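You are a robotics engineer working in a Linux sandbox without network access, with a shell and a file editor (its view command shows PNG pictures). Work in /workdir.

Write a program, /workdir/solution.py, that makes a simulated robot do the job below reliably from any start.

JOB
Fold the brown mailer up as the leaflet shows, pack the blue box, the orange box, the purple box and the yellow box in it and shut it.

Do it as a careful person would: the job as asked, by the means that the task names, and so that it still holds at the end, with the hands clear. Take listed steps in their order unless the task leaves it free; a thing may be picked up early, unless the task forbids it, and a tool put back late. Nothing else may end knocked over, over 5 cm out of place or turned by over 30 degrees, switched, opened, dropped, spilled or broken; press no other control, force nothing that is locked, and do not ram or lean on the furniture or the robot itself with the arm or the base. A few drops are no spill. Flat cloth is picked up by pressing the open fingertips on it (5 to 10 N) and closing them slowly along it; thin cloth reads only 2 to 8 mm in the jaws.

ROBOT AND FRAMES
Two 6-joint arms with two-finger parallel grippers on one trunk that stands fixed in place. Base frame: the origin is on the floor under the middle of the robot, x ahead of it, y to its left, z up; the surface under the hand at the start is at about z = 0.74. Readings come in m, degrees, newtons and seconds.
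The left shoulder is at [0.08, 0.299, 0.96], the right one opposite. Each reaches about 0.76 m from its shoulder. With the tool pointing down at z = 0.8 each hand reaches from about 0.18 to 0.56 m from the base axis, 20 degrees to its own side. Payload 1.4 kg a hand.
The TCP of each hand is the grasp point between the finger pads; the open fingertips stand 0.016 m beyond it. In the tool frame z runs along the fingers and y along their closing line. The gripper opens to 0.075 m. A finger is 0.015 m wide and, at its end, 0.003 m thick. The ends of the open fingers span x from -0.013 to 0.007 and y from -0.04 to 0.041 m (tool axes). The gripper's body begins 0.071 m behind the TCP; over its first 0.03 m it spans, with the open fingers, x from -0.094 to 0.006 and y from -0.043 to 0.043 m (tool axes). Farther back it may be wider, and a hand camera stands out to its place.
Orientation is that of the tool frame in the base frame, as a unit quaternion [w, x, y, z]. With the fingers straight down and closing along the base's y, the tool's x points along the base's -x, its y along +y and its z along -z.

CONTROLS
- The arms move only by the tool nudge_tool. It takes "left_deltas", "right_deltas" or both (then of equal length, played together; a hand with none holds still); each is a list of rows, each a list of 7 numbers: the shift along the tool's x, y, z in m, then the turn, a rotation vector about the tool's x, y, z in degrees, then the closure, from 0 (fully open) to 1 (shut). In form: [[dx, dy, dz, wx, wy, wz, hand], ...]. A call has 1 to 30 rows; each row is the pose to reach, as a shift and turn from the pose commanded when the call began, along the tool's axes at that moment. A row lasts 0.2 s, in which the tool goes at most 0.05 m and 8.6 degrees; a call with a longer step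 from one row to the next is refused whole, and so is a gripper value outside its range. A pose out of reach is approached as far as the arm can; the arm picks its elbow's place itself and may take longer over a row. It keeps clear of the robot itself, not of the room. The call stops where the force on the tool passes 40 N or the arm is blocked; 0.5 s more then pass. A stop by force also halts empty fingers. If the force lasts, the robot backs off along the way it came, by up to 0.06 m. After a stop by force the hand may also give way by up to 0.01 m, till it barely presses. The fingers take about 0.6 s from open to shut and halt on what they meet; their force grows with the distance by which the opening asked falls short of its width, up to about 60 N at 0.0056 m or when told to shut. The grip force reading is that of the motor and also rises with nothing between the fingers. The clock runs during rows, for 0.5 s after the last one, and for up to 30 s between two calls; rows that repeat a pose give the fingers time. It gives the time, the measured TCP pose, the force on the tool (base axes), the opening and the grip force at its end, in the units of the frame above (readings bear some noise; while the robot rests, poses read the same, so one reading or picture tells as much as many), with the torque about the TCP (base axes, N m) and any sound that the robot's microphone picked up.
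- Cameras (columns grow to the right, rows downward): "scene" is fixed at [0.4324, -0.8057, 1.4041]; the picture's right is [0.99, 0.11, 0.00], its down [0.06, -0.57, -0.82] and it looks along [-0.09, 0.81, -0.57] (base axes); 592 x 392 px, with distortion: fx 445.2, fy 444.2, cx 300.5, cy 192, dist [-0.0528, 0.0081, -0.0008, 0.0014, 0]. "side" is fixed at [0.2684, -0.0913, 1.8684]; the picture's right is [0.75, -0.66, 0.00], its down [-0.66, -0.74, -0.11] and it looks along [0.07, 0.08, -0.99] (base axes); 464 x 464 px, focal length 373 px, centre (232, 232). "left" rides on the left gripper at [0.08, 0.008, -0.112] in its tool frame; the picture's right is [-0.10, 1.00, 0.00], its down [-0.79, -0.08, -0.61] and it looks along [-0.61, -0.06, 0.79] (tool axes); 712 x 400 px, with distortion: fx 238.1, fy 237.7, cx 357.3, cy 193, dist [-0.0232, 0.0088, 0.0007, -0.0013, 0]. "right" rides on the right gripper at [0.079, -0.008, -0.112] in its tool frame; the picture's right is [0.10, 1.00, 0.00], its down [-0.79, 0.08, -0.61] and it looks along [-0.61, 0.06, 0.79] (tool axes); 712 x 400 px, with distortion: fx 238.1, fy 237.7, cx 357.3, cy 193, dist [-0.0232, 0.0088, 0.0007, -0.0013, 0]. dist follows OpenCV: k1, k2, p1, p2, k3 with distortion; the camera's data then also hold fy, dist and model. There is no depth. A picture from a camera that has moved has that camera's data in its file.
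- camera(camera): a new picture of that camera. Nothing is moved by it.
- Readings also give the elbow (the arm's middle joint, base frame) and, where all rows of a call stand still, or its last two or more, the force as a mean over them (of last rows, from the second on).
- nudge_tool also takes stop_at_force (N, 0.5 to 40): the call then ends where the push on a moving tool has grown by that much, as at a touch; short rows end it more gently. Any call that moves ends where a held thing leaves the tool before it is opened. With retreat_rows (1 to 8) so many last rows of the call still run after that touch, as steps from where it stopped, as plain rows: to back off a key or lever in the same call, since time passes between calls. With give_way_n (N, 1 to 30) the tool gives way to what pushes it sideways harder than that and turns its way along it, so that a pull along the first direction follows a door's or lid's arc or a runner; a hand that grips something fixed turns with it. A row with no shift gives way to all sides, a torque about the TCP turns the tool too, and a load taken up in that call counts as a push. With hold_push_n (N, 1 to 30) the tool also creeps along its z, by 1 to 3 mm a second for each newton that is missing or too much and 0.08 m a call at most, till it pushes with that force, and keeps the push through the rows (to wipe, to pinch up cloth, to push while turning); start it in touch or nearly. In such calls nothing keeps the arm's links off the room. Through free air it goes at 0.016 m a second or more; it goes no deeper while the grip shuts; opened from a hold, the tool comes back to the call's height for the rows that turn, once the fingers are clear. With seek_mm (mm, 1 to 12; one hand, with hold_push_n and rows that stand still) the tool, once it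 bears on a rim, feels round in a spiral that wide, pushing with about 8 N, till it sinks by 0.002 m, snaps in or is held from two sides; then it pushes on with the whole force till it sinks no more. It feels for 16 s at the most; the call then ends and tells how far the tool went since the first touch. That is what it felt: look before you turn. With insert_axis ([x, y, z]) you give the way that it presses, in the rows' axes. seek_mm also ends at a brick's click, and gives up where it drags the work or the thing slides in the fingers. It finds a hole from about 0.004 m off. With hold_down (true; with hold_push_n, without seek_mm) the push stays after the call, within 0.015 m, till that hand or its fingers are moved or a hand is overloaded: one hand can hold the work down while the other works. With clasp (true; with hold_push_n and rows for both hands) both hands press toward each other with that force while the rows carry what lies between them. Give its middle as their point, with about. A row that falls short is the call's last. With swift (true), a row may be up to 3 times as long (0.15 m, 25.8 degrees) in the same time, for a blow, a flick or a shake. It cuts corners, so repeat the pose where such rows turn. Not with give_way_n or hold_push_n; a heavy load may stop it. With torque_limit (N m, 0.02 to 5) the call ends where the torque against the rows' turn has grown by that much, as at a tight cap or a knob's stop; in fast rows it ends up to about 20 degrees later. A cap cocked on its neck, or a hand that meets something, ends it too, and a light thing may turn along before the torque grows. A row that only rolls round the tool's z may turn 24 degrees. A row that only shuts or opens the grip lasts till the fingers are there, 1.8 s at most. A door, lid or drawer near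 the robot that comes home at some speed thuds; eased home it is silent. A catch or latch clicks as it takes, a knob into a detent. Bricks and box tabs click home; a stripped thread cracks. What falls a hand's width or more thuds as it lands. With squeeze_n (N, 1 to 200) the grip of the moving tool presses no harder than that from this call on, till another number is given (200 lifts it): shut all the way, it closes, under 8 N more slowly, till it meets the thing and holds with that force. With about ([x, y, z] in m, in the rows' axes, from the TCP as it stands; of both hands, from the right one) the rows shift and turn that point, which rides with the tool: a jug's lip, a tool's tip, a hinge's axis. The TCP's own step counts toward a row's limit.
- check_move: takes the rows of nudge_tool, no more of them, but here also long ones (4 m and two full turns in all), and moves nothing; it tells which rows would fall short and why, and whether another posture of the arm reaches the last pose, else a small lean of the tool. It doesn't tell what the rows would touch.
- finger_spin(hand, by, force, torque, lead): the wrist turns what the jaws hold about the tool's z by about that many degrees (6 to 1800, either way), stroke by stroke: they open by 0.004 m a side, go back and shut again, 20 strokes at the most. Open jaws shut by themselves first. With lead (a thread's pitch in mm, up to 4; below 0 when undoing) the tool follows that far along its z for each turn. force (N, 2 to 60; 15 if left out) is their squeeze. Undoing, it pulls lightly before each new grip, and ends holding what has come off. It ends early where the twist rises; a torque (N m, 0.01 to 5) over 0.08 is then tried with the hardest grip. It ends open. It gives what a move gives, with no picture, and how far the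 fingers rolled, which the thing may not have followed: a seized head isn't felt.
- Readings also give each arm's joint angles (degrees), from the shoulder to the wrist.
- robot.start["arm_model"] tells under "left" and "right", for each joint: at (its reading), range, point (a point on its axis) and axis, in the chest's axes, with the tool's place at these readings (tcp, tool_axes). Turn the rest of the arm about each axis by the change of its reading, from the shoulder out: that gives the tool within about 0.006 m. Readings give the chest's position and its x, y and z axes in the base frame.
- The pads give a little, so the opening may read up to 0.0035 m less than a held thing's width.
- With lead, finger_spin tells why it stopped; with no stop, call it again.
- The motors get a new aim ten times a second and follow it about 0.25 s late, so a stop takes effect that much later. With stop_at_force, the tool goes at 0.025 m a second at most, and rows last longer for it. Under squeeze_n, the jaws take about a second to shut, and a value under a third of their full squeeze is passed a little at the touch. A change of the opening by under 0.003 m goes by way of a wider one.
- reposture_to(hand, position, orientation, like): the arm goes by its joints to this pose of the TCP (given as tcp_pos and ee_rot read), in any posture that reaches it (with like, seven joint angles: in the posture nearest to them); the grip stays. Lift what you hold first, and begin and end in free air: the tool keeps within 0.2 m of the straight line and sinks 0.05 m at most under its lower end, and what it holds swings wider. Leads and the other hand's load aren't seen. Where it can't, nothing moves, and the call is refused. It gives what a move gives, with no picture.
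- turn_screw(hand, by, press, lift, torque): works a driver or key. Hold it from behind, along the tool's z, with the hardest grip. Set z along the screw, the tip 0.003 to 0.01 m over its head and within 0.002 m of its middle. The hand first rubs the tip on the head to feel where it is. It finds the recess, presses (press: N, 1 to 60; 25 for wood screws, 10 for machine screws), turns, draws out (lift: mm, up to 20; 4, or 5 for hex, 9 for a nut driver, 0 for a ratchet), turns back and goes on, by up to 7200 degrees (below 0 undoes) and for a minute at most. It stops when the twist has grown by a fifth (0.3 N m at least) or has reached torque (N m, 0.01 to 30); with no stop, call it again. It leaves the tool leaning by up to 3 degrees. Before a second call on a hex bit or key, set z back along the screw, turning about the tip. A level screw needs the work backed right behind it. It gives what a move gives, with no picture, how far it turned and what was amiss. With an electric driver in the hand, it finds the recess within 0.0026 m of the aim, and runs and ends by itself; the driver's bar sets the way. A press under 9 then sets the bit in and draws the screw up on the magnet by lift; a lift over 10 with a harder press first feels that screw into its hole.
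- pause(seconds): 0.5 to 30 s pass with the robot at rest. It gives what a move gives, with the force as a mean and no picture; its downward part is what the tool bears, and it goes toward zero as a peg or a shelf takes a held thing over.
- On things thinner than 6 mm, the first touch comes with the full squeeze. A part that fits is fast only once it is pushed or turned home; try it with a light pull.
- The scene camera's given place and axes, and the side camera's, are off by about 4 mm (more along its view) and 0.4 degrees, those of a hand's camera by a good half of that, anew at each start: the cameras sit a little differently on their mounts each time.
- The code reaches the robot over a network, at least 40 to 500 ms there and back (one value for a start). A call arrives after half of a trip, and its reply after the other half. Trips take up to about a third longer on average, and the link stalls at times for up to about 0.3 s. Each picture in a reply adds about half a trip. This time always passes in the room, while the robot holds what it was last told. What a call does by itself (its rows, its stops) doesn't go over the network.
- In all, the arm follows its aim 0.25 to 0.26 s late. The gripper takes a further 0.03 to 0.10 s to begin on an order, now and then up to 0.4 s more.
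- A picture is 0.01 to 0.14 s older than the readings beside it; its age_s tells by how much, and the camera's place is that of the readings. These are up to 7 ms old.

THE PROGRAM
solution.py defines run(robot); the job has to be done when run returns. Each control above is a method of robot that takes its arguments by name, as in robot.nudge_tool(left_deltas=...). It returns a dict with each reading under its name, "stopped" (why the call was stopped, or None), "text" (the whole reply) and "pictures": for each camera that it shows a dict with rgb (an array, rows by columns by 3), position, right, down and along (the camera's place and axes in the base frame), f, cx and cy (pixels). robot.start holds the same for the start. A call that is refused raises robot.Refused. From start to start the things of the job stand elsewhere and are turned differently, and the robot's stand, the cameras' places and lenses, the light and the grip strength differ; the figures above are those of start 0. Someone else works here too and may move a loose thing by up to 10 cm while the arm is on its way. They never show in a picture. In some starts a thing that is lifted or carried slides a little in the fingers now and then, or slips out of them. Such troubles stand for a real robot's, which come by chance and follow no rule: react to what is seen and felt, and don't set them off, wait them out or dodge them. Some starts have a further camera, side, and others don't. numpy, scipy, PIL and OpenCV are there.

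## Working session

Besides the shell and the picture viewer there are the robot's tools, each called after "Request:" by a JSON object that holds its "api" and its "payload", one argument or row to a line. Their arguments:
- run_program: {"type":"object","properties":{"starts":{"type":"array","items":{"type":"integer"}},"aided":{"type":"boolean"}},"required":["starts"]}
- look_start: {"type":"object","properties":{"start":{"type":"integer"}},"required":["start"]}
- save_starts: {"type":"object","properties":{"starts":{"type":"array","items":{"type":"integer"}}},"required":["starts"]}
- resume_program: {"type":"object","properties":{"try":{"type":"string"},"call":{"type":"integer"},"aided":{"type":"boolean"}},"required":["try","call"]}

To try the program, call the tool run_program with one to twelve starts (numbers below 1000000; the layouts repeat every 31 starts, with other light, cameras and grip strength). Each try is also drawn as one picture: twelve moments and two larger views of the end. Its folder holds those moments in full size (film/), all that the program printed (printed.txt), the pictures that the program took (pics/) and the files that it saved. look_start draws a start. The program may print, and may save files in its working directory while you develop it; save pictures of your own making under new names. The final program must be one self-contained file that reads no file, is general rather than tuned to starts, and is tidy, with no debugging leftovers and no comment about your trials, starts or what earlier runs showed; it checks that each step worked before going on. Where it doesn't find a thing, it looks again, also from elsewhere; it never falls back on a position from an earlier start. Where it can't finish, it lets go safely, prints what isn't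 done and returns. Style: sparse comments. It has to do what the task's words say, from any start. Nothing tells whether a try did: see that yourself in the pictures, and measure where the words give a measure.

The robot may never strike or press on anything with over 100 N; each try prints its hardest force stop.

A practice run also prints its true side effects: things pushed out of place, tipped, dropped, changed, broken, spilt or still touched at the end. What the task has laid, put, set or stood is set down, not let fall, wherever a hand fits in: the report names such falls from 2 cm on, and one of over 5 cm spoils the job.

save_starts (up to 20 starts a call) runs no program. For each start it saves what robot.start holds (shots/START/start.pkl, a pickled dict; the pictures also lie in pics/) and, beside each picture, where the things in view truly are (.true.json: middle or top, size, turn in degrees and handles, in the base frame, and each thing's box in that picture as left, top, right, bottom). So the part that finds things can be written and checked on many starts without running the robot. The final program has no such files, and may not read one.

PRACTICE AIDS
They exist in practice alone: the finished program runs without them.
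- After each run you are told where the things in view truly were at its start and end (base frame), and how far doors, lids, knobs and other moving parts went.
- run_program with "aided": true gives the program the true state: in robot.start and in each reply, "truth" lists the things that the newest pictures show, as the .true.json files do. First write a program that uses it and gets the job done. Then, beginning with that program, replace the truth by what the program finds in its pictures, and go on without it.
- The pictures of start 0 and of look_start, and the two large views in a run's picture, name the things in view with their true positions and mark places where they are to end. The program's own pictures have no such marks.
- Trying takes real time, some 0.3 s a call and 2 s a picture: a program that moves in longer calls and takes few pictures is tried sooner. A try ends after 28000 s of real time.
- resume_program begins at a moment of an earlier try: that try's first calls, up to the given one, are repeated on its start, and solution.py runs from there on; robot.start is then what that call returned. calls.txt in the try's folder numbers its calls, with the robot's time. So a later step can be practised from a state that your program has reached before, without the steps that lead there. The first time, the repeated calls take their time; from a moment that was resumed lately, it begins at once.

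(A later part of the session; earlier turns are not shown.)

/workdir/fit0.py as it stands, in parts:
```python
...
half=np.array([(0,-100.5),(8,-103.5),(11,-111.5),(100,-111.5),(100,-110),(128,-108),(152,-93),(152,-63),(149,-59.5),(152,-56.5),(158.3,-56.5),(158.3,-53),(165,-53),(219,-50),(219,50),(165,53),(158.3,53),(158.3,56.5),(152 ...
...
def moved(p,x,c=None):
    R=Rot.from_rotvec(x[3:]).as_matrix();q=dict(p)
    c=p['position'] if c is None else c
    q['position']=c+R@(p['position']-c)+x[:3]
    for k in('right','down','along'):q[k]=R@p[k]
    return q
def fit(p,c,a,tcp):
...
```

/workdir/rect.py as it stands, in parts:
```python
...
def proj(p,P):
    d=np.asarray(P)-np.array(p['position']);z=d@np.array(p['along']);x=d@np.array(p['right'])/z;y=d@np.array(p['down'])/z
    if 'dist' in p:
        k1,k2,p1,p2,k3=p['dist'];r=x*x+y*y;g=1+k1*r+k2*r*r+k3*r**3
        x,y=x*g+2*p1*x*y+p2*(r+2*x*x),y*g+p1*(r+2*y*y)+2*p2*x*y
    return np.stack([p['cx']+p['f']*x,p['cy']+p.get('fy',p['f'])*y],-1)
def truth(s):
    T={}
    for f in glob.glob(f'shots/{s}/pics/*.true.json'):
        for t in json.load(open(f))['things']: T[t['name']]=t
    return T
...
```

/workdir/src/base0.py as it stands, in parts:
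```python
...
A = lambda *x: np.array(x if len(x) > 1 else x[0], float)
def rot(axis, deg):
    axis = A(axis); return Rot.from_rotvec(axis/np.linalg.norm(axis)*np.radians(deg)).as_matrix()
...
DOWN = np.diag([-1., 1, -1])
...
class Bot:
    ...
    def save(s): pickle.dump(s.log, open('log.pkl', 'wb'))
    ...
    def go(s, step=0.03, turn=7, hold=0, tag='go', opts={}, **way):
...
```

View /workdir/v/a.png

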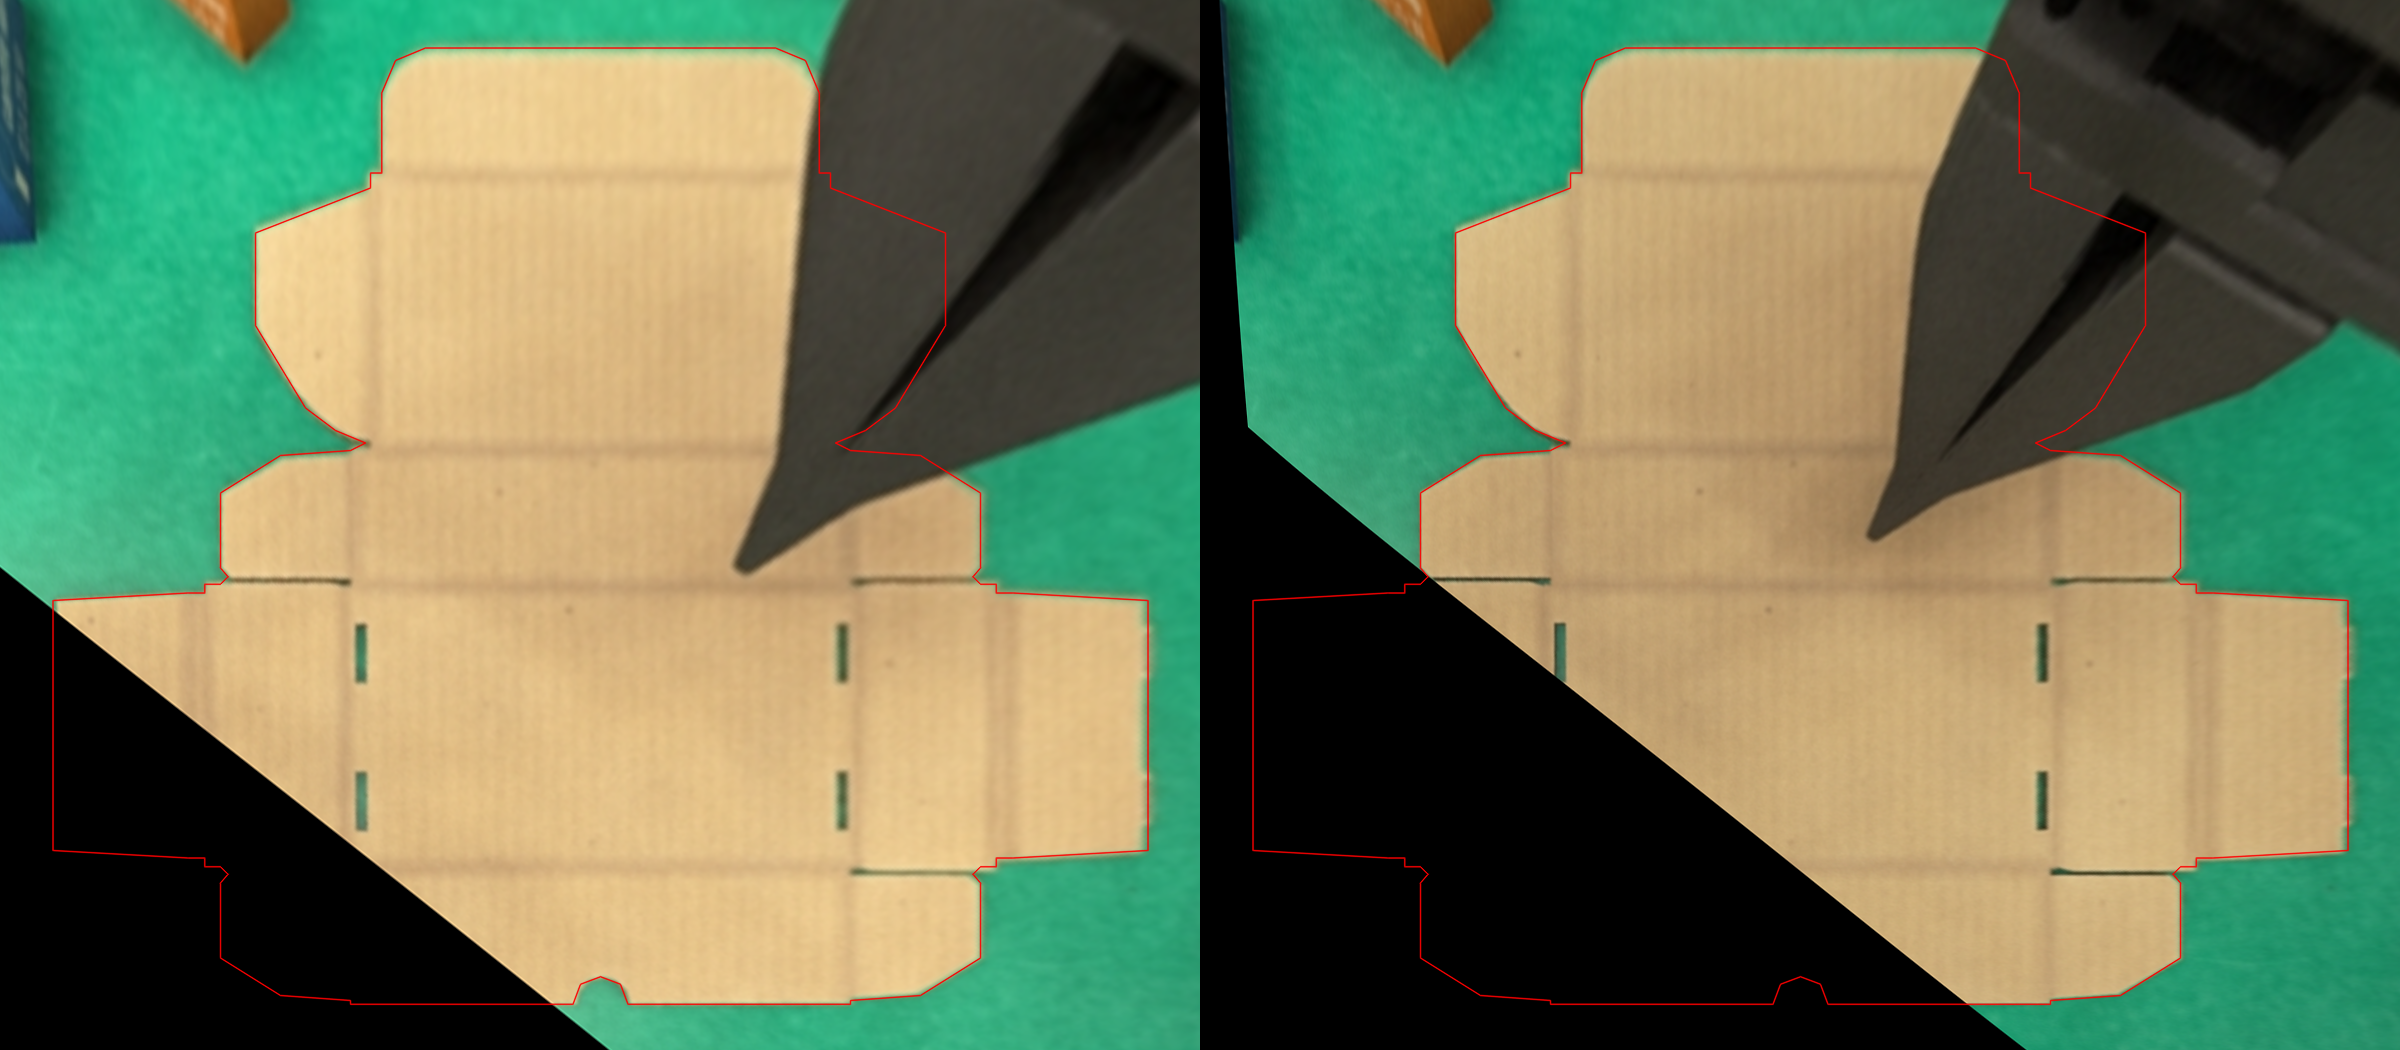

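```bash
cd /workdir; cat > src/kin0.py <<'E'
def expm(w):
    return cv2.Rodrigues(np.asarray(w, float))[0]
def logm(R):
    return Rot.from_matrix(R).as_rotvec()
class Chain:
    def __init__(s, model, chest):
        use = [i for i, a in enumerate(model['axis']) if np.linalg.norm(a) > .5]
        s.use = use
        s.axis = A(model['axis'])[use]; s.axis /= np.linalg.norm(s.axis, axis=1)[:, None]
        s.point = A(model['point'])[use] + chest
        s.at = np.radians(model['at'])[use]; s.range = np.radians(model['range'])[use]
        s.tcp = A(model['tcp']) + chest
        s.R = Rot.from_matrix(A(model['tool_axes']).T).as_matrix()
    def fk(s, q, full=False):
        R, t = np.eye(3), np.zeros(3); ax = []; pt = []
        for a, p, d in zip(s.axis, s.point, q - s.at):
            ax.append(R@a); pt.append(R@p + t)
            R = R@expm(a*d); t = pt[-1] - R@p
        if full: return R@s.tcp + t, R@s.R, A(ax), A(pt)
        return R@s.tcp + t, R@s.R
    def ik(s, p, R, q):
        for _ in range(60):
            p0, R0, ax, pt = s.fk(q, True)
            e = np.r_[p - p0, .2*logm(R@R0.T)]
            if np.linalg.norm(e) < 2e-5: break
            J = np.r_[np.cross(ax, p0 - pt).T, .2*ax.T]
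            d = np.linalg.solve(J.T@J + 1e-5*np.eye(6), J.T@e)
            q = np.clip(q + d*min(1, .3/abs(d).max()), *s.range.T)
        return q, np.linalg.norm(e)
E
cat > exp/e2.py <<'E'
def run(robot):
    b = Bot(robot); t=time.time()
    c=A([x for x in robot.start['truth'] if x['name']=='brown mailer'][0]['centre'])
    rng=np.random.default_rng(1)
    park={'left':A(.2,.45,.95),'right':A(.2,-.45,.95)}
    b.go(left=[(park['left'],DOWN,1)], right=[(park['right'],DOWN,1)])
    for h,sg in (('left',1),('right',-1)):
        ch=Chain(robot.start['arm_model'][h],A(0,0,.96)); n=0; q=np.radians(b.last[h+'_joint angles'])[ch.use]
        while n<14:
            p=c+A(rng.uniform(-.08,.12),sg*rng.uniform(-.05,.2),rng.uniform(.06,.18))
            R=rot(X,-sg*rng.uniform(-20,50))@rot(Y,rng.uniform(-45,15))@rot(Z,-sg*rng.uniform(-50,130))@DOWN
            cam=p+R@A(.08,0,-.112); d=R@A(-.3,0,.95); hit=cam+d*(.74-cam[2])/d[2]
            if np.linalg.norm(hit-c)>.12: continue
            q2=q; ok=True
            for f in np.linspace(.1,1,8):
                pp=b.cmd[h][0]*(1-f)+p*f; RR=b.cmd[h][1]@expm(f*logm(b.cmd[h][1].T@R))
                q2,e=ch.ik(pp,RR,q2)
                if e>1e-3 or (np.minimum(q2-ch.range[:,0],ch.range[:,1]-q2)<.08).any() or q2[2]<.4 or min((pp+RR@A(v))[2] for v in [(.09,0,-.112),(-.094,0,-.07)])<.8: ok=False;break
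            if not ok: continue
            q=q2;n+=1
            b.go(**{h:[(p,R,1)]},hold=1); b.cam(h)
            if n%4==0:
                for k in range(4): b.go(**{h:[(p+A(0,0,.002*(k+1)),R,1)]},tag='small')
                for k in range(4): b.go(**{h:[(p+A(0,0,.008-.002*(k+1)),R,1)]},tag='small')
        b.go(**{h:[(b.cmd[h][0]+A(0,sg*.1,.06),DOWN,1),(park[h],DOWN,1)]})
    print(time.time()-t)
    b.save()
E
cat src/base0.py src/kin0.py exp/e2.py > solution.py
```

```text
(no output)
```

Request:
{"api": "run_program", "payload": {
  "starts": [25,16,1],
  "aided": true
}}

```text
start 25: the program ran to its end; ended at 141 s after 107 calls; force stops 0; side effects: none; picture: runs/004_start25/film.png
truly, at the start (base frame, m): brown mailer middle [0.392, 0.004, 0.741], turned -82.0 degrees; blue box middle [0.586, 0.296, 0.757], turned 94.0 degrees; brown mailer inside top [0.396, 0.004, 0.743], turned -82.0 degrees; orange box middle [0.395, 0.273, 0.754], turned 25.0 degrees; purple box middle [0.413, -0.335, 0.754], turned 159.0 degrees; yellow box middle [0.602, -0.182, 0.751], turned -147.0 degrees; brown mailer left front ear middle [0.293, 0.116, 0.741], turned to -0.0 degrees (shut 90.0, open 0.0); brown mailer left outer wall middle [0.374, 0.134, 0.741], turned to -0.0 degrees (shut 90.0, open 0.0); brown mailer left wall top middle [0.37, 0.164, 0.741], turned to 0.0 degrees (shut 90.0, open 0.0); brown mailer left inner wall middle [0.366, 0.194, 0.741], turned to 0.0 degrees (shut 90.0, open 0.0); brown mailer front wall middle [0.309, -0.007, 0.741], turned to 0.0 degrees (shut 90.0, open 0.0); brown mailer left back ear middle [0.457, 0.139, 0.741], turned to 0.0 degrees (shut 90.0, open 0.0); brown mailer right front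 ear middle [0.327, -0.131, 0.741], turned to -0.0 degrees (shut 90.0, open 0.0); brown mailer back wall middle [0.475, 0.015, 0.741], turned to -0.0 degrees (shut 90.0, open 0.0); brown mailer right outer wall middle [0.41, -0.126, 0.741], turned to -0.0 degrees (shut 90.0, open 0.0); brown mailer right wall top middle [0.414, -0.157, 0.741], turned to 0.0 degrees (shut 90.0, open 0.0)
truly, at the end (base frame, m): brown mailer middle [0.392, 0.004, 0.741], turned -82.0 degrees; blue box middle [0.586, 0.296, 0.757], turned 94.0 degrees; brown mailer inside top [0.396, 0.004, 0.743], turned -82.0 degrees; orange box middle [0.395, 0.273, 0.754], turned 25.0 degrees; purple box middle [0.413, -0.335, 0.754], turned 159.0 degrees; yellow box middle [0.602, -0.182, 0.751], turned -147.0 degrees; brown mailer left inner wall middle [0.366, 0.194, 0.741], turned to 0.0 degrees (shut 90.0, open 0.0); brown mailer left wall top middle [0.37, 0.164, 0.741], turned to 0.0 degrees (shut 90.0, open 0.0); brown mailer right inner wall middle [0.418, -0.187, 0.741], turned to 0.0 degrees (shut 90.0, open 0.0); brown mailer right front ear middle [0.327, -0.131, 0.741], turned to -0.0 degrees (shut 90.0, open 0.0); brown mailer left front ear middle [0.293, 0.116, 0.741], turned to -0.0 degrees (shut 90.0, open 0.0); brown mailer right wall top middle [0.414, -0.157, 0.741], turned to 0.0 degrees (shut 90.0, open 0.0); brown mailer left outer wall middle [0.374, 0.134, 0.741], turned to -0.0 degrees (shut 90.0, open 0.0); brown mailer right outer wall middle [0.41, -0.126, 0.741], turned to -0.0 degrees (shut 90.0, open 0.0)
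truly, parts that move: brown mailer left front ear turns from 90 (shut) to 0 (open) degrees: -0 at the start, -0 to -0 on the way, -0 at the end; brown mailer left outer wall turns from 90 (shut) to 0 (open) degrees: -0 at the start, -0 to -0 on the way, -0 at the end; brown mailer left wall top turns from 90 (shut) to 0 (open) degrees: 0 at the start, 0 to 0 on the way, 0 at the end; brown mailer left inner wall turns from 90 (shut) to 0 (open) degrees: 0 at the start, 0 to 0 on the way, 0 at the end; brown mailer front wall turns from 90 (shut) to 0 (open) degrees: 0 at the start, 0 to 0 on the way, 0 at the end; brown mailer left back ear turns from 90 (shut) to 0 (open) degrees: 0 at the start, 0 to 0 on the way, 0 at the end; brown mailer right front ear turns from 90 (shut) to 0 (open) degrees: -0 at the start, -0 to -0 on the way, -0 at the end; brown mailer back wall turns from 90 (shut) to 0 (open) degrees: -0 at the start, -0 to -0 on the way, -0 at the end
0.9037] err mm [-1.4 -1.4 -6.6] deg [-0.2  0.8 -0.4] F [1.1, 1.7, -1.5] gap 0.0
small right t 106.2 cmd [ 0.3664 -0.0901  0.9057] err mm [-2.4 -1.5 -7.4] deg [-0.3  0.8 -0.2] F [0.1, -0.3, -1.5] gap 0.0
small right t 107.0 cmd [ 0.3664 -0.0901  0.9037] err mm [-2.4 -1.4 -5.4] deg [-0.3  0.8 -0.2] F [1.6, 2.2, -0.9] gap 0.0
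small right t 107.8 cmd [ 0.3664 -0.0901  0.9017] err mm [-2.  -1.  -3.4] deg [-0.3  0.8 -0.2] F [-0.3, -1.9, -0.3] gap 0.0
small right t 108.6 cmd [ 0.3664 -0.0901  0.8997] err mm [-0.8 -0.3 -1.1] deg [-0.   0.6 -0.2] F [0.7, 0.3, 1.2] gap 0.0
small right t 109.4 cmd [ 0.3664 -0.0901  0.8977] err mm [0.1 1.2 0.8] deg [ 0.3  0.2 -0.2] F [-0.3, -0.6, 0.3] gap 0.0
go right t 112.0 cmd [ 0.3513 -0.0069  0.8603] err mm [0.6 1.6 6.2] deg [ 0.1 -0.7  0.6] F [-0.9, 0.0, 0.1] gap 0.0
go right t 114.7 cmd [ 0.3546 -0.1406  0.8343] err mm [2.9 1.  2.4] deg [-0.8 -1.   0.2] F [-1.5, 1.6, 1.6] gap 0.0
go right t 117.0 cmd [ 0.3469 -0.0673  0.8462] err mm [-1.4 -1.4 -2.2] deg [0.2 0.2 0.2] F [-1.2, 0.0, -1.3] gap 0.0
go right t 121.6 cmd [ 0.3441 -0.0565  0.8537] err mm [-0.4 -0.3 -2.2] deg [ 0.1  0.8 -0.5] F [2.4, 1.7, -0.6] gap 0.0
small right t 122.4 cmd [ 0.3441 -0.0565  0.8557] err mm [-0.4  0.2 -3.3] deg [ 0.1  0.7 -0.7] F [0.6, 1.3, -1.3] gap 0.0
small right t 123.2 cmd [ 0.3441 -0.0565  0.8577] err mm [-0.9 -0.8 -4. ] deg [ 0.   0.7 -0.4] F [0.9, -0.1, -1.7] gap 0.0
small right t 124.0 cmd [ 0.3441 -0.0565  0.8597] err mm [-1.8 -1.1 -5.9] deg [-0.1  0.8 -0.3] F [0.4, 0.9, -2.3] gap 0.0
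small right t 124.8 cmd [ 0.3441 -0.0565  0.8617] err mm [-2.  -1.5 -6.2] deg [-0.2  0.9 -0.4] F [-0.6, -1.2, -2.2] gap 0.0
small right t 125.5 cmd [ 0.3441 -0.0565  0.8597] err mm [-1.8 -1.6 -4.1] deg [-0.2  0.9 -0.2] F [0.8, -0.1, -0.6] gap 0.0
small right t 126.3 cmd [ 0.3441 -0.0565  0.8577] err mm [-1.3 -1.3 -2.1] deg [ 0.   0.7 -0.3] F [-0.2, -0.5, 0.5] gap 0.0
small right t 127.1 cmd [ 0.3441 -0.0565  0.8557] err mm [-0.5 -0.3  0.3] deg [ 0.2  0.4 -0.3] F [0.0, 0.4, 0.3] gap 0.0
small right t 127.9 cmd [ 0.3441 -0.0565  0.8537] err mm [0.9 1.3 3.1] deg [ 0.5  0.1 -0.2] F [0.9, 0.0, 0.8] gap 0.0
go right t 130.5 cmd [ 0.3528 -0.0343  0.8662] err mm [1.5 2.5 3.5] deg [ 1.1  0.2 -0.5] F [0.3, 0.7, 0.8] gap 0.0
go right t 136.2 cmd [ 0.3515 -0.0653  0.8473] err mm [ 0.4  1.4 -2.3] deg [-0.9  0.2  0.3] F [1.5, 0.9, -0.1] gap 0.0
go right t 140.8 cmd [ 0.2  -0.45  0.95] err mm [-0.9  1.1 -0.8] deg [-0.2  0.3 -0.3] F [-1.9, 2.5, -1.5] gap 0.0
149.1678705215454

start 16: the program ran to its end; ended at 170 s after 108 calls; force stops 0; side effects: none; picture: runs/004_start16/film.png
truly, at the start (base frame, m): brown mailer middle [0.4, -0.049, 0.741], turned -89.0 degrees; blue box middle [0.457, 0.328, 0.757], turned 102.0 degrees; brown mailer inside top [0.404, -0.049, 0.743], turned -89.0 degrees; orange box middle [0.673, 0.11, 0.754], turned -122.0 degrees; purple box middle [0.667, -0.241, 0.754], turned -167.0 degrees; yellow box middle [0.552, -0.227, 0.751], turned 33.0 degrees; brown mailer right front ear middle [0.32, -0.175, 0.741], turned to -0.0 degrees (shut 90.0, open 0.0); brown mailer right outer wall middle [0.402, -0.18, 0.741], turned to 0.0 degrees (shut 90.0, open 0.0); brown mailer right wall top middle [0.403, -0.211, 0.741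], turned to 0.0 degrees (shut 90.0, open 0.0); brown mailer front wall middle [0.316, -0.05, 0.741], turned to -0.0 degrees (shut 90.0, open 0.0); brown mailer right inner wall middle [0.403, -0.241, 0.741], turned to 0.0 degrees (shut 90.0, open 0.0); brown mailer right back ear middle [0.485, -0.172, 0.741], turned to 0.0 degrees (shut 90.0, open 0.0); brown mailer back wall middle [0.484, -0.047, 0.741], turned to -0.0 degrees (shut 90.0, open 0.0); brown mailer left front ear middle [0.315, 0.074, 0.741], turned to -0.0 degrees (shut 90.0, open 0.0); brown mailer left outer wall middle [0.398, 0.082, 0.741], turned to -0.0 degrees (shut 90.0, open 0.0); brown mailer right lid wing middle [0.57, -0.158, 0.741], turned to 0.0 degrees (shut 90.0, open 0.0)
truly, at the end (base frame, m): brown mailer middle [0.4, -0.049, 0.741], turned -89.0 degrees; blue box middle [0.457, 0.328, 0.757], turned 102.0 degrees; brown mailer inside top [0.404, -0.049, 0.743], turned -89.0 degrees; orange box middle [0.673, 0.11, 0.754], turned -122.0 degrees; purple box middle [0.667, -0.241, 0.754], turned -167.0 degrees; yellow box middle [0.552, -0.227, 0.751], turned 33.0 degrees; brown mailer right inner wall middle [0.403, -0.241, 0.741], turned to 0.0 degrees (shut 90.0, open 0.0); brown mailer right front ear middle [0.32, -0.175, 0.741], turned to -0.0 degrees (shut 90.0, open 0.0); brown mailer right wall top middle [0.403, -0.211, 0.741], turned to 0.0 degrees (shut 90.0, open 0.0); brown mailer right outer wall middle [0.402, -0.18, 0.741], turned to 0.0 degrees (shut 90.0, open 0.0); brown mailer left inner wall middle [0.397, 0.143, 0.741], turned to 0.0 degrees (shut 90.0, open 0.0); brown mailer right back ear middle [0.485, -0.172, 0.741], turned to 0.0 degrees (shut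 90.0, open 0.0); brown mailer left wall top middle [0.397, 0.113, 0.741], turned to 0.0 degrees (shut 90.0, open 0.0)
truly, parts that move: brown mailer right front ear turns from 90 (shut) to 0 (open) degrees: -0 at the start, -0 to -0 on the way, -0 at the end; brown mailer right outer wall turns from 90 (shut) to 0 (open) degrees: 0 at the start, 0 to 0 on the way, 0 at the end; brown mailer right wall top turns from 90 (shut) to 0 (open) degrees: 0 at the start, 0 to 0 on the way, 0 at the end; brown mailer front wall turns from 90 (shut) to 0 (open) degrees: -0 at the start, -0 to -0 on the way, -0 at the end; brown mailer right inner wall turns from 90 (shut) to 0 (open) degrees: 0 at the start, 0 to 0 on the way, 0 at the end; brown mailer right back ear turns from 90 (shut) to 0 (open) degrees: 0 at the start, 0 to 0 on the way, 0 at the end; brown mailer back wall turns from 90 (shut) to 0 (open) degrees: -0 at the start, -0 to -0 on the way, -0 at the end; brown mailer left front ear turns from 90 (shut) to 0 (open) degrees: -0 at the start, -0 to -0 on the way, -0 at the end
 0.9037] err mm [ 0.4 -0.6 -3.8] deg [-0.1 -0.1 -0.2] F [0.2, 0.7, -1.4] gap 0.0
small right t 131.0 cmd [ 0.3744 -0.1431  0.9057] err mm [-1.3 -1.7 -5.8] deg [-0.5  0.4 -0.2] F [0.1, -0.4, -1.0] gap 0.0
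small right t 131.9 cmd [ 0.3744 -0.1431  0.9037] err mm [-1.2 -1.7 -3.8] deg [-0.5  0.2 -0.3] F [-1.2, -1.5, -1.4] gap 0.0
small right t 132.9 cmd [ 0.3744 -0.1431  0.9017] err mm [-0.8 -1.6 -1.7] deg [-0.4  0.1 -0.1] F [-0.8, 0.7, -0.4] gap 0.0
small right t 133.8 cmd [ 0.3744 -0.1431  0.8997] err mm [ 0.  -0.7  0.4] deg [-0.3 -0.  -0.1] F [0.7, 0.8, 0.4] gap 0.0
small right t 134.8 cmd [ 0.3744 -0.1431  0.8977] err mm [1.  0.2 2.3] deg [ 0.1 -0.4 -0.3] F [-0.1, 0.1, -0.1] gap 0.0
go right t 137.6 cmd [ 0.3593 -0.0599  0.8603] err mm [1.2 1.2 5.5] deg [ 0.3 -0.6  0.5] F [-0.3, -0.4, 1.1] gap 0.0
go right t 140.7 cmd [ 0.3626 -0.1936  0.8343] err mm [3.3 0.2 2.5] deg [-0.8 -0.8  0.4] F [-0.3, 1.2, 1.4] gap 0.0
go right t 143.5 cmd [ 0.3549 -0.1203  0.8462] err mm [-5.2 -2.3 -6. ] deg [0.1 1.  0.1] F [-0.1, -1.2, -2.0] gap 0.0
go right t 148.2 cmd [ 0.3521 -0.1095  0.8537] err mm [ 0.1 -0.7 -1.8] deg [ 0.2  0.7 -0.4] F [2.1, 0.7, -1.5] gap 0.0
small right t 149.6 cmd [ 0.3521 -0.1095  0.8557] err mm [ 0.5 -0.5 -2.1] deg [ 0.3  0.5 -0.3] F [2.8, 0.4, -0.9] gap 0.0
small right t 150.5 cmd [ 0.3521 -0.1095  0.8577] err mm [ 0.9  0.1 -2.3] deg [ 0.5  0.2 -0.3] F [1.2, 0.2, -0.6] gap 0.0
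small right t 151.5 cmd [ 0.3521 -0.1095  0.8597] err mm [-0.4 -0.6 -4.9] deg [ 0.2  0.6 -0.3] F [0.6, 0.1, -0.7] gap 0.0
small right t 152.5 cmd [ 0.3521 -0.1095  0.8617] err mm [-1.8 -1.6 -5.5] deg [ 0.   0.7 -0.3] F [0.7, 0.2, -1.2] gap 0.0
small right t 153.4 cmd [ 0.3521 -0.1095  0.8597] err mm [-1.9 -1.2 -3.4] deg [ 0.1  0.7 -0.2] F [0.2, -2.3, -0.3] gap 0.0
small right t 154.4 cmd [ 0.3521 -0.1095  0.8577] err mm [-1.5 -1.1 -1.4] deg [ 0.1  0.5 -0.3] F [0.8, 0.6, 0.2] gap 0.0
small right t 155.3 cmd [ 0.3521 -0.1095  0.8557] err mm [-0.1 -0.   0.8] deg [ 0.3  0.2 -0.2] F [0.2, 0.5, 1.4] gap 0.0
small right t 156.3 cmd [ 0.3521 -0.1095  0.8537] err mm [1.  0.9 3.9] deg [ 0.7 -0.1 -0.3] F [-0.1, 0.5, 1.1] gap 0.0
go right t 159.1 cmd [ 0.3608 -0.0873  0.8662] err mm [1.1 0.9 3.3] deg [ 0.6  0.3 -0.4] F [1.0, -0.2, 1.5] gap 0.0
go right t 165.3 cmd [ 0.3595 -0.1183  0.8473] err mm [ 0.   0.8 -1.5] deg [-0.7  0.1  0.5] F [2.0, 1.4, 0.2] gap 0.0
go right t 170.0 cmd [ 0.2  -0.45  0.95] err mm [ 0.5  1.9 -4.7] deg [ 0.1  0.6 -0.1] F [0.6, 0.5, -1.2] gap 0.0
169.34153962135315

start 1: the program ran to its end; ended at 187 s after 108 calls; force stops 0; side effects: none; picture: runs/004_start1/film.png
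truly, at the start (base frame, m): brown mailer middle [0.363, -0.055, 0.741], turned -78.0 degrees; blue box middle [0.485, 0.222, 0.757], turned 90.0 degrees; brown mailer inside top [0.367, -0.054, 0.743], turned -78.0 degrees; orange box middle [0.466, 0.354, 0.754], turned -106.0 degrees; purple box middle [0.545, -0.231, 0.754], turned -30.0 degrees; yellow box middle [0.418, -0.349, 0.751], turned 141.0 degrees; brown mailer right outer wall middle [0.39, -0.183, 0.741], turned to -0.0 degrees (shut 90.0, open 0.0); brown mailer right front ear middle [0.308, -0.194, 0.741], turned to -0.0 degrees (shut 90.0, open 0.0); brown mailer right wall top middle [0.397, -0.213, 0.741], turned to 0.0 degrees (shut 90.0, open 0.0); brown mailer right inner wall middle [0.403, -0.243, 0.741], turned to 0.0 degrees (shut 90.0, open 0.0); brown mailer right back ear middle [0.47, -0.16, 0.741], turned to 0.0 degrees (shut 90.0, open 0.0); brown mailer front wall middle [0.281, -0.072, 0.741], turned to 0.0 degrees (shut 90.0, open 0.0); brown mailer left inner wall middle [0.324, 0.133, 0.741], turned to 0.0 degrees (shut 90.0, open 0.0); brown mailer left wall top middle [0.33, 0.104, 0.741], turned to 0.0 degrees (shut 90.0, open 0.0); brown mailer left outer wall middle [0.336, 0.074, 0.741], turned to -0.0 degrees (shut 90.0, open 0.0); brown mailer left front ear middle [0.257, 0.05, 0.741], turned to -0.0 degrees (shut 90.0, open 0.0)
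truly, at the end (base frame, m): brown mailer middle [0.363, -0.055, 0.741], turned -78.0 degrees; blue box middle [0.485, 0.222, 0.757], turned 90.0 degrees; brown mailer inside top [0.367, -0.054, 0.743], turned -78.0 degrees; orange box middle [0.466, 0.354, 0.754], turned -106.0 degrees; purple box middle [0.545, -0.231, 0.754], turned -30.0 degrees; yellow box middle [0.418, -0.349, 0.751], turned 141.0 degrees; brown mailer right front ear middle [0.308, -0.194, 0.741], turned to -0.0 degrees (shut 90.0, open 0.0); brown mailer right inner wall middle [0.403, -0.243, 0.741], turned to 0.0 degrees (shut 90.0, open 0.0); brown mailer right wall top middle [0.397, -0.213, 0.741], turned to 0.0 degrees (shut 90.0, open 0.0); brown mailer right outer wall middle [0.39, -0.183, 0.741], turned to -0.0 degrees (shut 90.0, open 0.0); brown mailer left inner wall middle [0.324, 0.133, 0.741], turned to 0.0 degrees (shut 90.0, open 0.0); brown mailer left wall top middle [0.33, 0.104, 0.741], turned to 0.0 degrees (shut 90.0, open 0.0); brown mailer front wall middle [0.281, -0.072, 0.741], turned to 0.0 degrees (shut 90.0, open 0.0); brown mailer right back ear middle [0.47, -0.16, 0.741], turned to 0.0 degrees (shut 90.0, open 0.0)
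truly, parts that move: brown mailer right outer wall turns from 90 (shut) to 0 (open) degrees: -0 at the start, -0 to -0 on the way, -0 at the end; brown mailer right front ear turns from 90 (shut) to 0 (open) degrees: -0 at the start, -0 to -0 on the way, -0 at the end; brown mailer right wall top turns from 90 (shut) to 0 (open) degrees: 0 at the start, 0 to 0 on the way, 0 at the end; brown mailer right inner wall turns from 90 (shut) to 0 (open) degrees: 0 at the start, 0 to 0 on the way, 0 at the end; brown mailer right back ear turns from 90 (shut) to 0 (open) degrees: 0 at the start, 0 to 0 on the way, 0 at the end; brown mailer front wall turns from 90 (shut) to 0 (open) degrees: 0 at the start, 0 to 0 on the way, 0 at the end; brown mailer left inner wall turns from 90 (shut) to 0 (open) degrees: 0 at the start, 0 to 0 on the way, 0 at the end; brown mailer left wall top turns from 90 (shut) to 0 (open) degrees: 0 at the start, 0 to 0 on the way, 0 at the end
37] err mm [-0.7 -0.4 -3.3] deg [-0.5 -0.1 -0.3] F [1.0, 1.6, -1.6] gap 0.0
small right t 144.0 cmd [ 0.3374 -0.1491  0.9057] err mm [-2.3 -2.2 -5.1] deg [-0.8  0.3 -0.2] F [-1.9, 0.3, -1.6] gap 0.0
small right t 145.1 cmd [ 0.3374 -0.1491  0.9037] err mm [-2.3 -2.2 -3.1] deg [-0.8  0.3 -0.2] F [-0.8, 0.6, -0.5] gap 0.0
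small right t 146.2 cmd [ 0.3374 -0.1491  0.9017] err mm [-1.7 -1.5 -1. ] deg [-0.7  0.1 -0.2] F [-0.2, 0.5, -1.3] gap 0.0
small right t 147.4 cmd [ 0.3374 -0.1491  0.8997] err mm [-0.5 -0.1  1.3] deg [-0.4 -0.2 -0.3] F [-0.3, 1.0, 0.5] gap 0.0
small right t 148.5 cmd [ 0.3374 -0.1491  0.8977] err mm [1.1 1.2 3.6] deg [ 0.1 -0.7 -0.1] F [-1.0, 1.4, 1.0] gap 0.0
go right t 151.4 cmd [ 0.3223 -0.0659  0.8603] err mm [-1.8 -1.6  3.7] deg [-0.3 -0.1  0.5] F [-1.8, -0.1, 0.5] gap 0.0
go right t 154.9 cmd [ 0.3256 -0.1996  0.8343] err mm [ 2.7 -0.2  1.7] deg [-0.8 -0.8  0.3] F [-0.4, 1.4, 2.2] gap 0.0
go right t 158.0 cmd [ 0.3179 -0.1263  0.8462] err mm [-4.  -1.5 -5.6] deg [-0.1  0.8  0.4] F [0.8, -1.9, -2.0] gap 0.0
go right t 163.1 cmd [ 0.3151 -0.1155  0.8537] err mm [-0.6  0.4 -1.1] deg [ 0.2  0.9 -0.5] F [2.1, 0.5, 0.8] gap 0.0
small right t 164.8 cmd [ 0.3151 -0.1155  0.8557] err mm [-0.2  1.1 -1.4] deg [ 0.3  0.7 -0.4] F [2.3, 1.1, -1.5] gap 0.0
small right t 166.0 cmd [ 0.3151 -0.1155  0.8577] err mm [-0.5  0.8 -2.3] deg [ 0.4  0.4 -0.4] F [2.2, 1.9, -1.6] gap 0.0
small right t 167.1 cmd [ 0.3151 -0.1155  0.8597] err mm [-1.7 -0.2 -4.2] deg [ 0.1  0.7 -0.2] F [0.8, 0.2, -1.5] gap 0.0
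small right t 168.2 cmd [ 0.3151 -0.1155  0.8617] err mm [-2.2 -0.6 -4.9] deg [ 0.1  0.7 -0.2] F [0.0, 0.0, -1.2] gap 0.0
small right t 169.3 cmd [ 0.3151 -0.1155  0.8597] err mm [-2.4 -1.  -3.1] deg [-0.1  0.7 -0.1] F [1.1, 0.6, -1.4] gap 0.0
small right t 170.4 cmd [ 0.3151 -0.1155  0.8577] err mm [-2.5 -0.7 -1.1] deg [ 0.   0.7 -0.1] F [0.8, 0.1, -0.3] gap 0.0
small right t 171.4 cmd [ 0.3151 -0.1155  0.8557] err mm [0.2 0.6 2. ] deg [ 0.4  0.1 -0.1] F [0.8, -0.3, 1.8] gap 0.0
small right t 172.5 cmd [ 0.3151 -0.1155  0.8537] err mm [0.9 0.8 3.7] deg [ 0.5 -0.1 -0.1] F [0.9, -0.4, 1.6] gap 0.0
go right t 175.4 cmd [ 0.3238 -0.0933  0.8662] err mm [0.2 1.9 2.8] deg [ 0.7  0.2 -0.1] F [0.7, 0.1, 2.1] gap 0.0
go right t 182.1 cmd [ 0.3225 -0.1243  0.8473] err mm [ 0.1  0.4 -1.8] deg [-0.6  0.4  0.1] F [-0.8, 1.2, 0.3] gap 0.0
go right t 186.9 cmd [ 0.2  -0.45  0.95] err mm [-2.   2.  -1.3] deg [-0.1  0.3  0.2] F [-0.3, 2.0, -2.3] gap 0.0
182.32204508781433
```

```bash
cd /workdir; ls runs; tail -qn1 runs/*/printed.txt
```

```text
003_start0
004_start1
004_start16
004_start25
88.34734034538269
182.32204508781433
169.34153962135315
149.1678705215454
```

```bash
cd /workdir; cat > fit1.py <<'E'
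exec(open('src/base0.py').read());exec(open('src/kin0.py').read())
np.set_printoptions(precision=2)
for s in (25,16,1):
    L=pickle.load(open(f'runs/004_start{s}/log.pkl','rb'));st=L[0][2]
    for h in('left','right'):
        ch=Chain(st['arm_model'][h],A(0,0,.96));rows=[];prev=None;fe=[]
        for tag,cmd,r,pics in L:
            if 'time_s' not in r: continue
            q=np.radians(r[h+'_joint angles'])[ch.use]
            fe.append(ch.fk(q)[0]-r[h+'_tcp_pos'])
            if prev is not None and tag=='go' and np.linalg.norm(prev[0]-cmd[h][0])>1e-4:
                qc,e=ch.ik(cmd[h][0],cmd[h][1],q)
                qb,e=ch.ik(cmd[h][0]*.8+.2*prev[0],cmd[h][1]@expm(.2*logm(cmd[h][1].T@prev[1])),q)
                rows.append(np.r_[np.degrees(q-qc),np.degrees(qc-qb)])
            prev=cmd[h]
        M=A(rows);print(s,h,'fk err',np.abs(fe).max(0)*1000)
        for j in range(6):
            p=M[M[:,6+j]>.5,j];n=M[M[:,6+j]<-.5,j];print('   ',j,'pos %.2f+-%.2f neg %.2f+-%.2f'%(p.mean(),p.std(),n.mean(),n.std()))
E
python3 fit1.py
cat > fit2.py <<'E'
exec(open('src/base0.py').read());exec(open('src/kin0.py').read())
from fit0 import *
import fit0
np.set_printoptions(precision=2)
half[-4:,1]-=1.7; half[13:15,0]=218.3
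fit0.OUT=np.r_[half,(half*[-1,1])[::-1][1:-1]]/1000
res=.00025;acc=0;wt=0;D=[]
u,v=np.meshgrid(np.arange(-.23,.23001,res),np.arange(.28,-.12,-res))
for s in (25,16,1):
    L=pickle.load(open(f'runs/004_start{s}/log.pkl','rb'));m=truth(s)['brown mailer'];c=np.array(m['centre']);a=np.radians(m['yaw'])
    for tag,cmd,r,pics in L:
        if 'time_s' in r: last=r
        for cam,p in pics.items():
            if cam not in('left','right'): continue
            tcp=A(last[cam+'_tcp_pos']);x,n,e=fit(p,c,a,tcp);q=moved(p,x,tcp);D.append((s,cam,last,p,x,n,e))
            if n<150 or e>.6: continue
            P=np.stack([c[0]+np.cos(a)*u-np.sin(a)*v,c[1]+np.sin(a)*u+np.cos(a)*v,0*u+.743],-1).astype(np.float32)
            U=proj(q,P).astype(np.float32);im=cv2.remap(p['rgb'][...,::-1],U[...,0],U[...,1],cv2.INTER_CUBIC).astype(np.float32)
            d=P-q['position'];rr=np.linalg.norm(d,axis=-1)
            ok=cv2.erode((cv2.blur(im.max(-1),(41,41))>120).astype(np.uint8),np.ones((41,41)))
            w=ok*(d[...,2]/rr)**12/rr**3
            acc=acc+im*w[...,None];wt=wt+w
im=((acc+acc[:,::-1])/(wt+wt[:,::-1]+1e-9)[...,None]).astype(np.uint8)[:,920:].copy()
for k in range(0,230,10): cv2.line(im,(k*4,0),(k*4,1600),(255,0,0) if k%50==0 else (160,160,160),1)
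for k in range(0,400,10): cv2.line(im,(0,k*4),(1600,k*4),(255,0,0) if (280-k)%50==0 else (160,160,160),1)
cv2.imwrite('v/a.png',im);pickle.dump(D,open('v/D.pkl','wb'))
E
time python3 fit2.py
```

```text
25 left fk err [0.45 0.9  0.46]
    0 pos -0.22+-0.08 neg 0.19+-0.08
    1 pos -0.62+-0.36 neg 0.57+-0.20
    2 pos -0.44+-0.15 neg 0.70+-0.14
    3 pos -0.43+-0.22 neg 0.49+-0.13
    4 pos -0.32+-0.29 neg 0.55+-0.15
    5 pos -0.45+-0.11 neg 0.43+-0.17
25 right fk err [0.56 0.56 0.52]
    0 pos -0.18+-0.06 neg 0.37+-0.11
    1 pos -0.50+-0.18 neg 0.71+-0.10
    2 pos -0.52+-0.19 neg 0.51+-0.12
    3 pos -0.44+-0.14 neg 0.46+-0.16
    4 pos -0.26+-0.26 neg 0.53+-0.25
    5 pos -0.32+-0.11 neg 0.60+-0.13
16 left fk err [0.64 0.73 0.62]
    0 pos -0.16+-0.12 neg 0.26+-0.21
    1 pos -0.51+-0.43 neg 0.61+-0.28
    2 pos -0.51+-0.34 neg 0.71+-0.26
    3 pos -0.47+-0.17 neg 0.35+-0.32
    4 pos -0.36+-0.06 neg 0.50+-0.17
    5 pos -0.45+-0.13 neg 0.45+-0.15
16 right fk err [0.71 0.62 0.47]
    0 pos -0.30+-0.09 neg 0.26+-0.20
    1 pos -0.48+-0.36 neg 0.54+-0.07
    2 pos -0.48+-0.13 neg 0.60+-0.26
    3 pos -0.42+-0.26 neg 0.50+-0.32
    4 pos -0.36+-0.29 neg 0.37+-0.25
    5 pos -0.35+-0.10 neg 0.40+-0.19
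1 left fk err [0.5  0.45 0.68]
    0 pos -0.37+-0.09 neg 0.22+-0.12
    1 pos -0.56+-0.23 neg 0.65+-0.07
    2 pos -0.57+-0.22 neg 0.70+-0.29
    3 pos -0.30+-0.18 neg 0.59+-0.18
    4 pos -0.40+-0.09 neg 0.43+-0.15
    5 pos -0.49+-0.18 neg 0.38+-0.15
1 right fk err [0.72 0.59 0.49]
    0 pos -0.27+-0.21 neg 0.28+-0.11
    1 pos -0.40+-0.29 neg 0.49+-0.08
    2 pos -0.40+-0.22 neg 0.55+-0.21
    3 pos -0.31+-0.30 neg 0.61+-0.29
    4 pos -0.40+-0.33 neg 0.50+-0.21
    5 pos -0.44+-0.18 neg 0.43+-0.16
real	1m52.882s
user	1m15.720s
sys	0m15.297s
```

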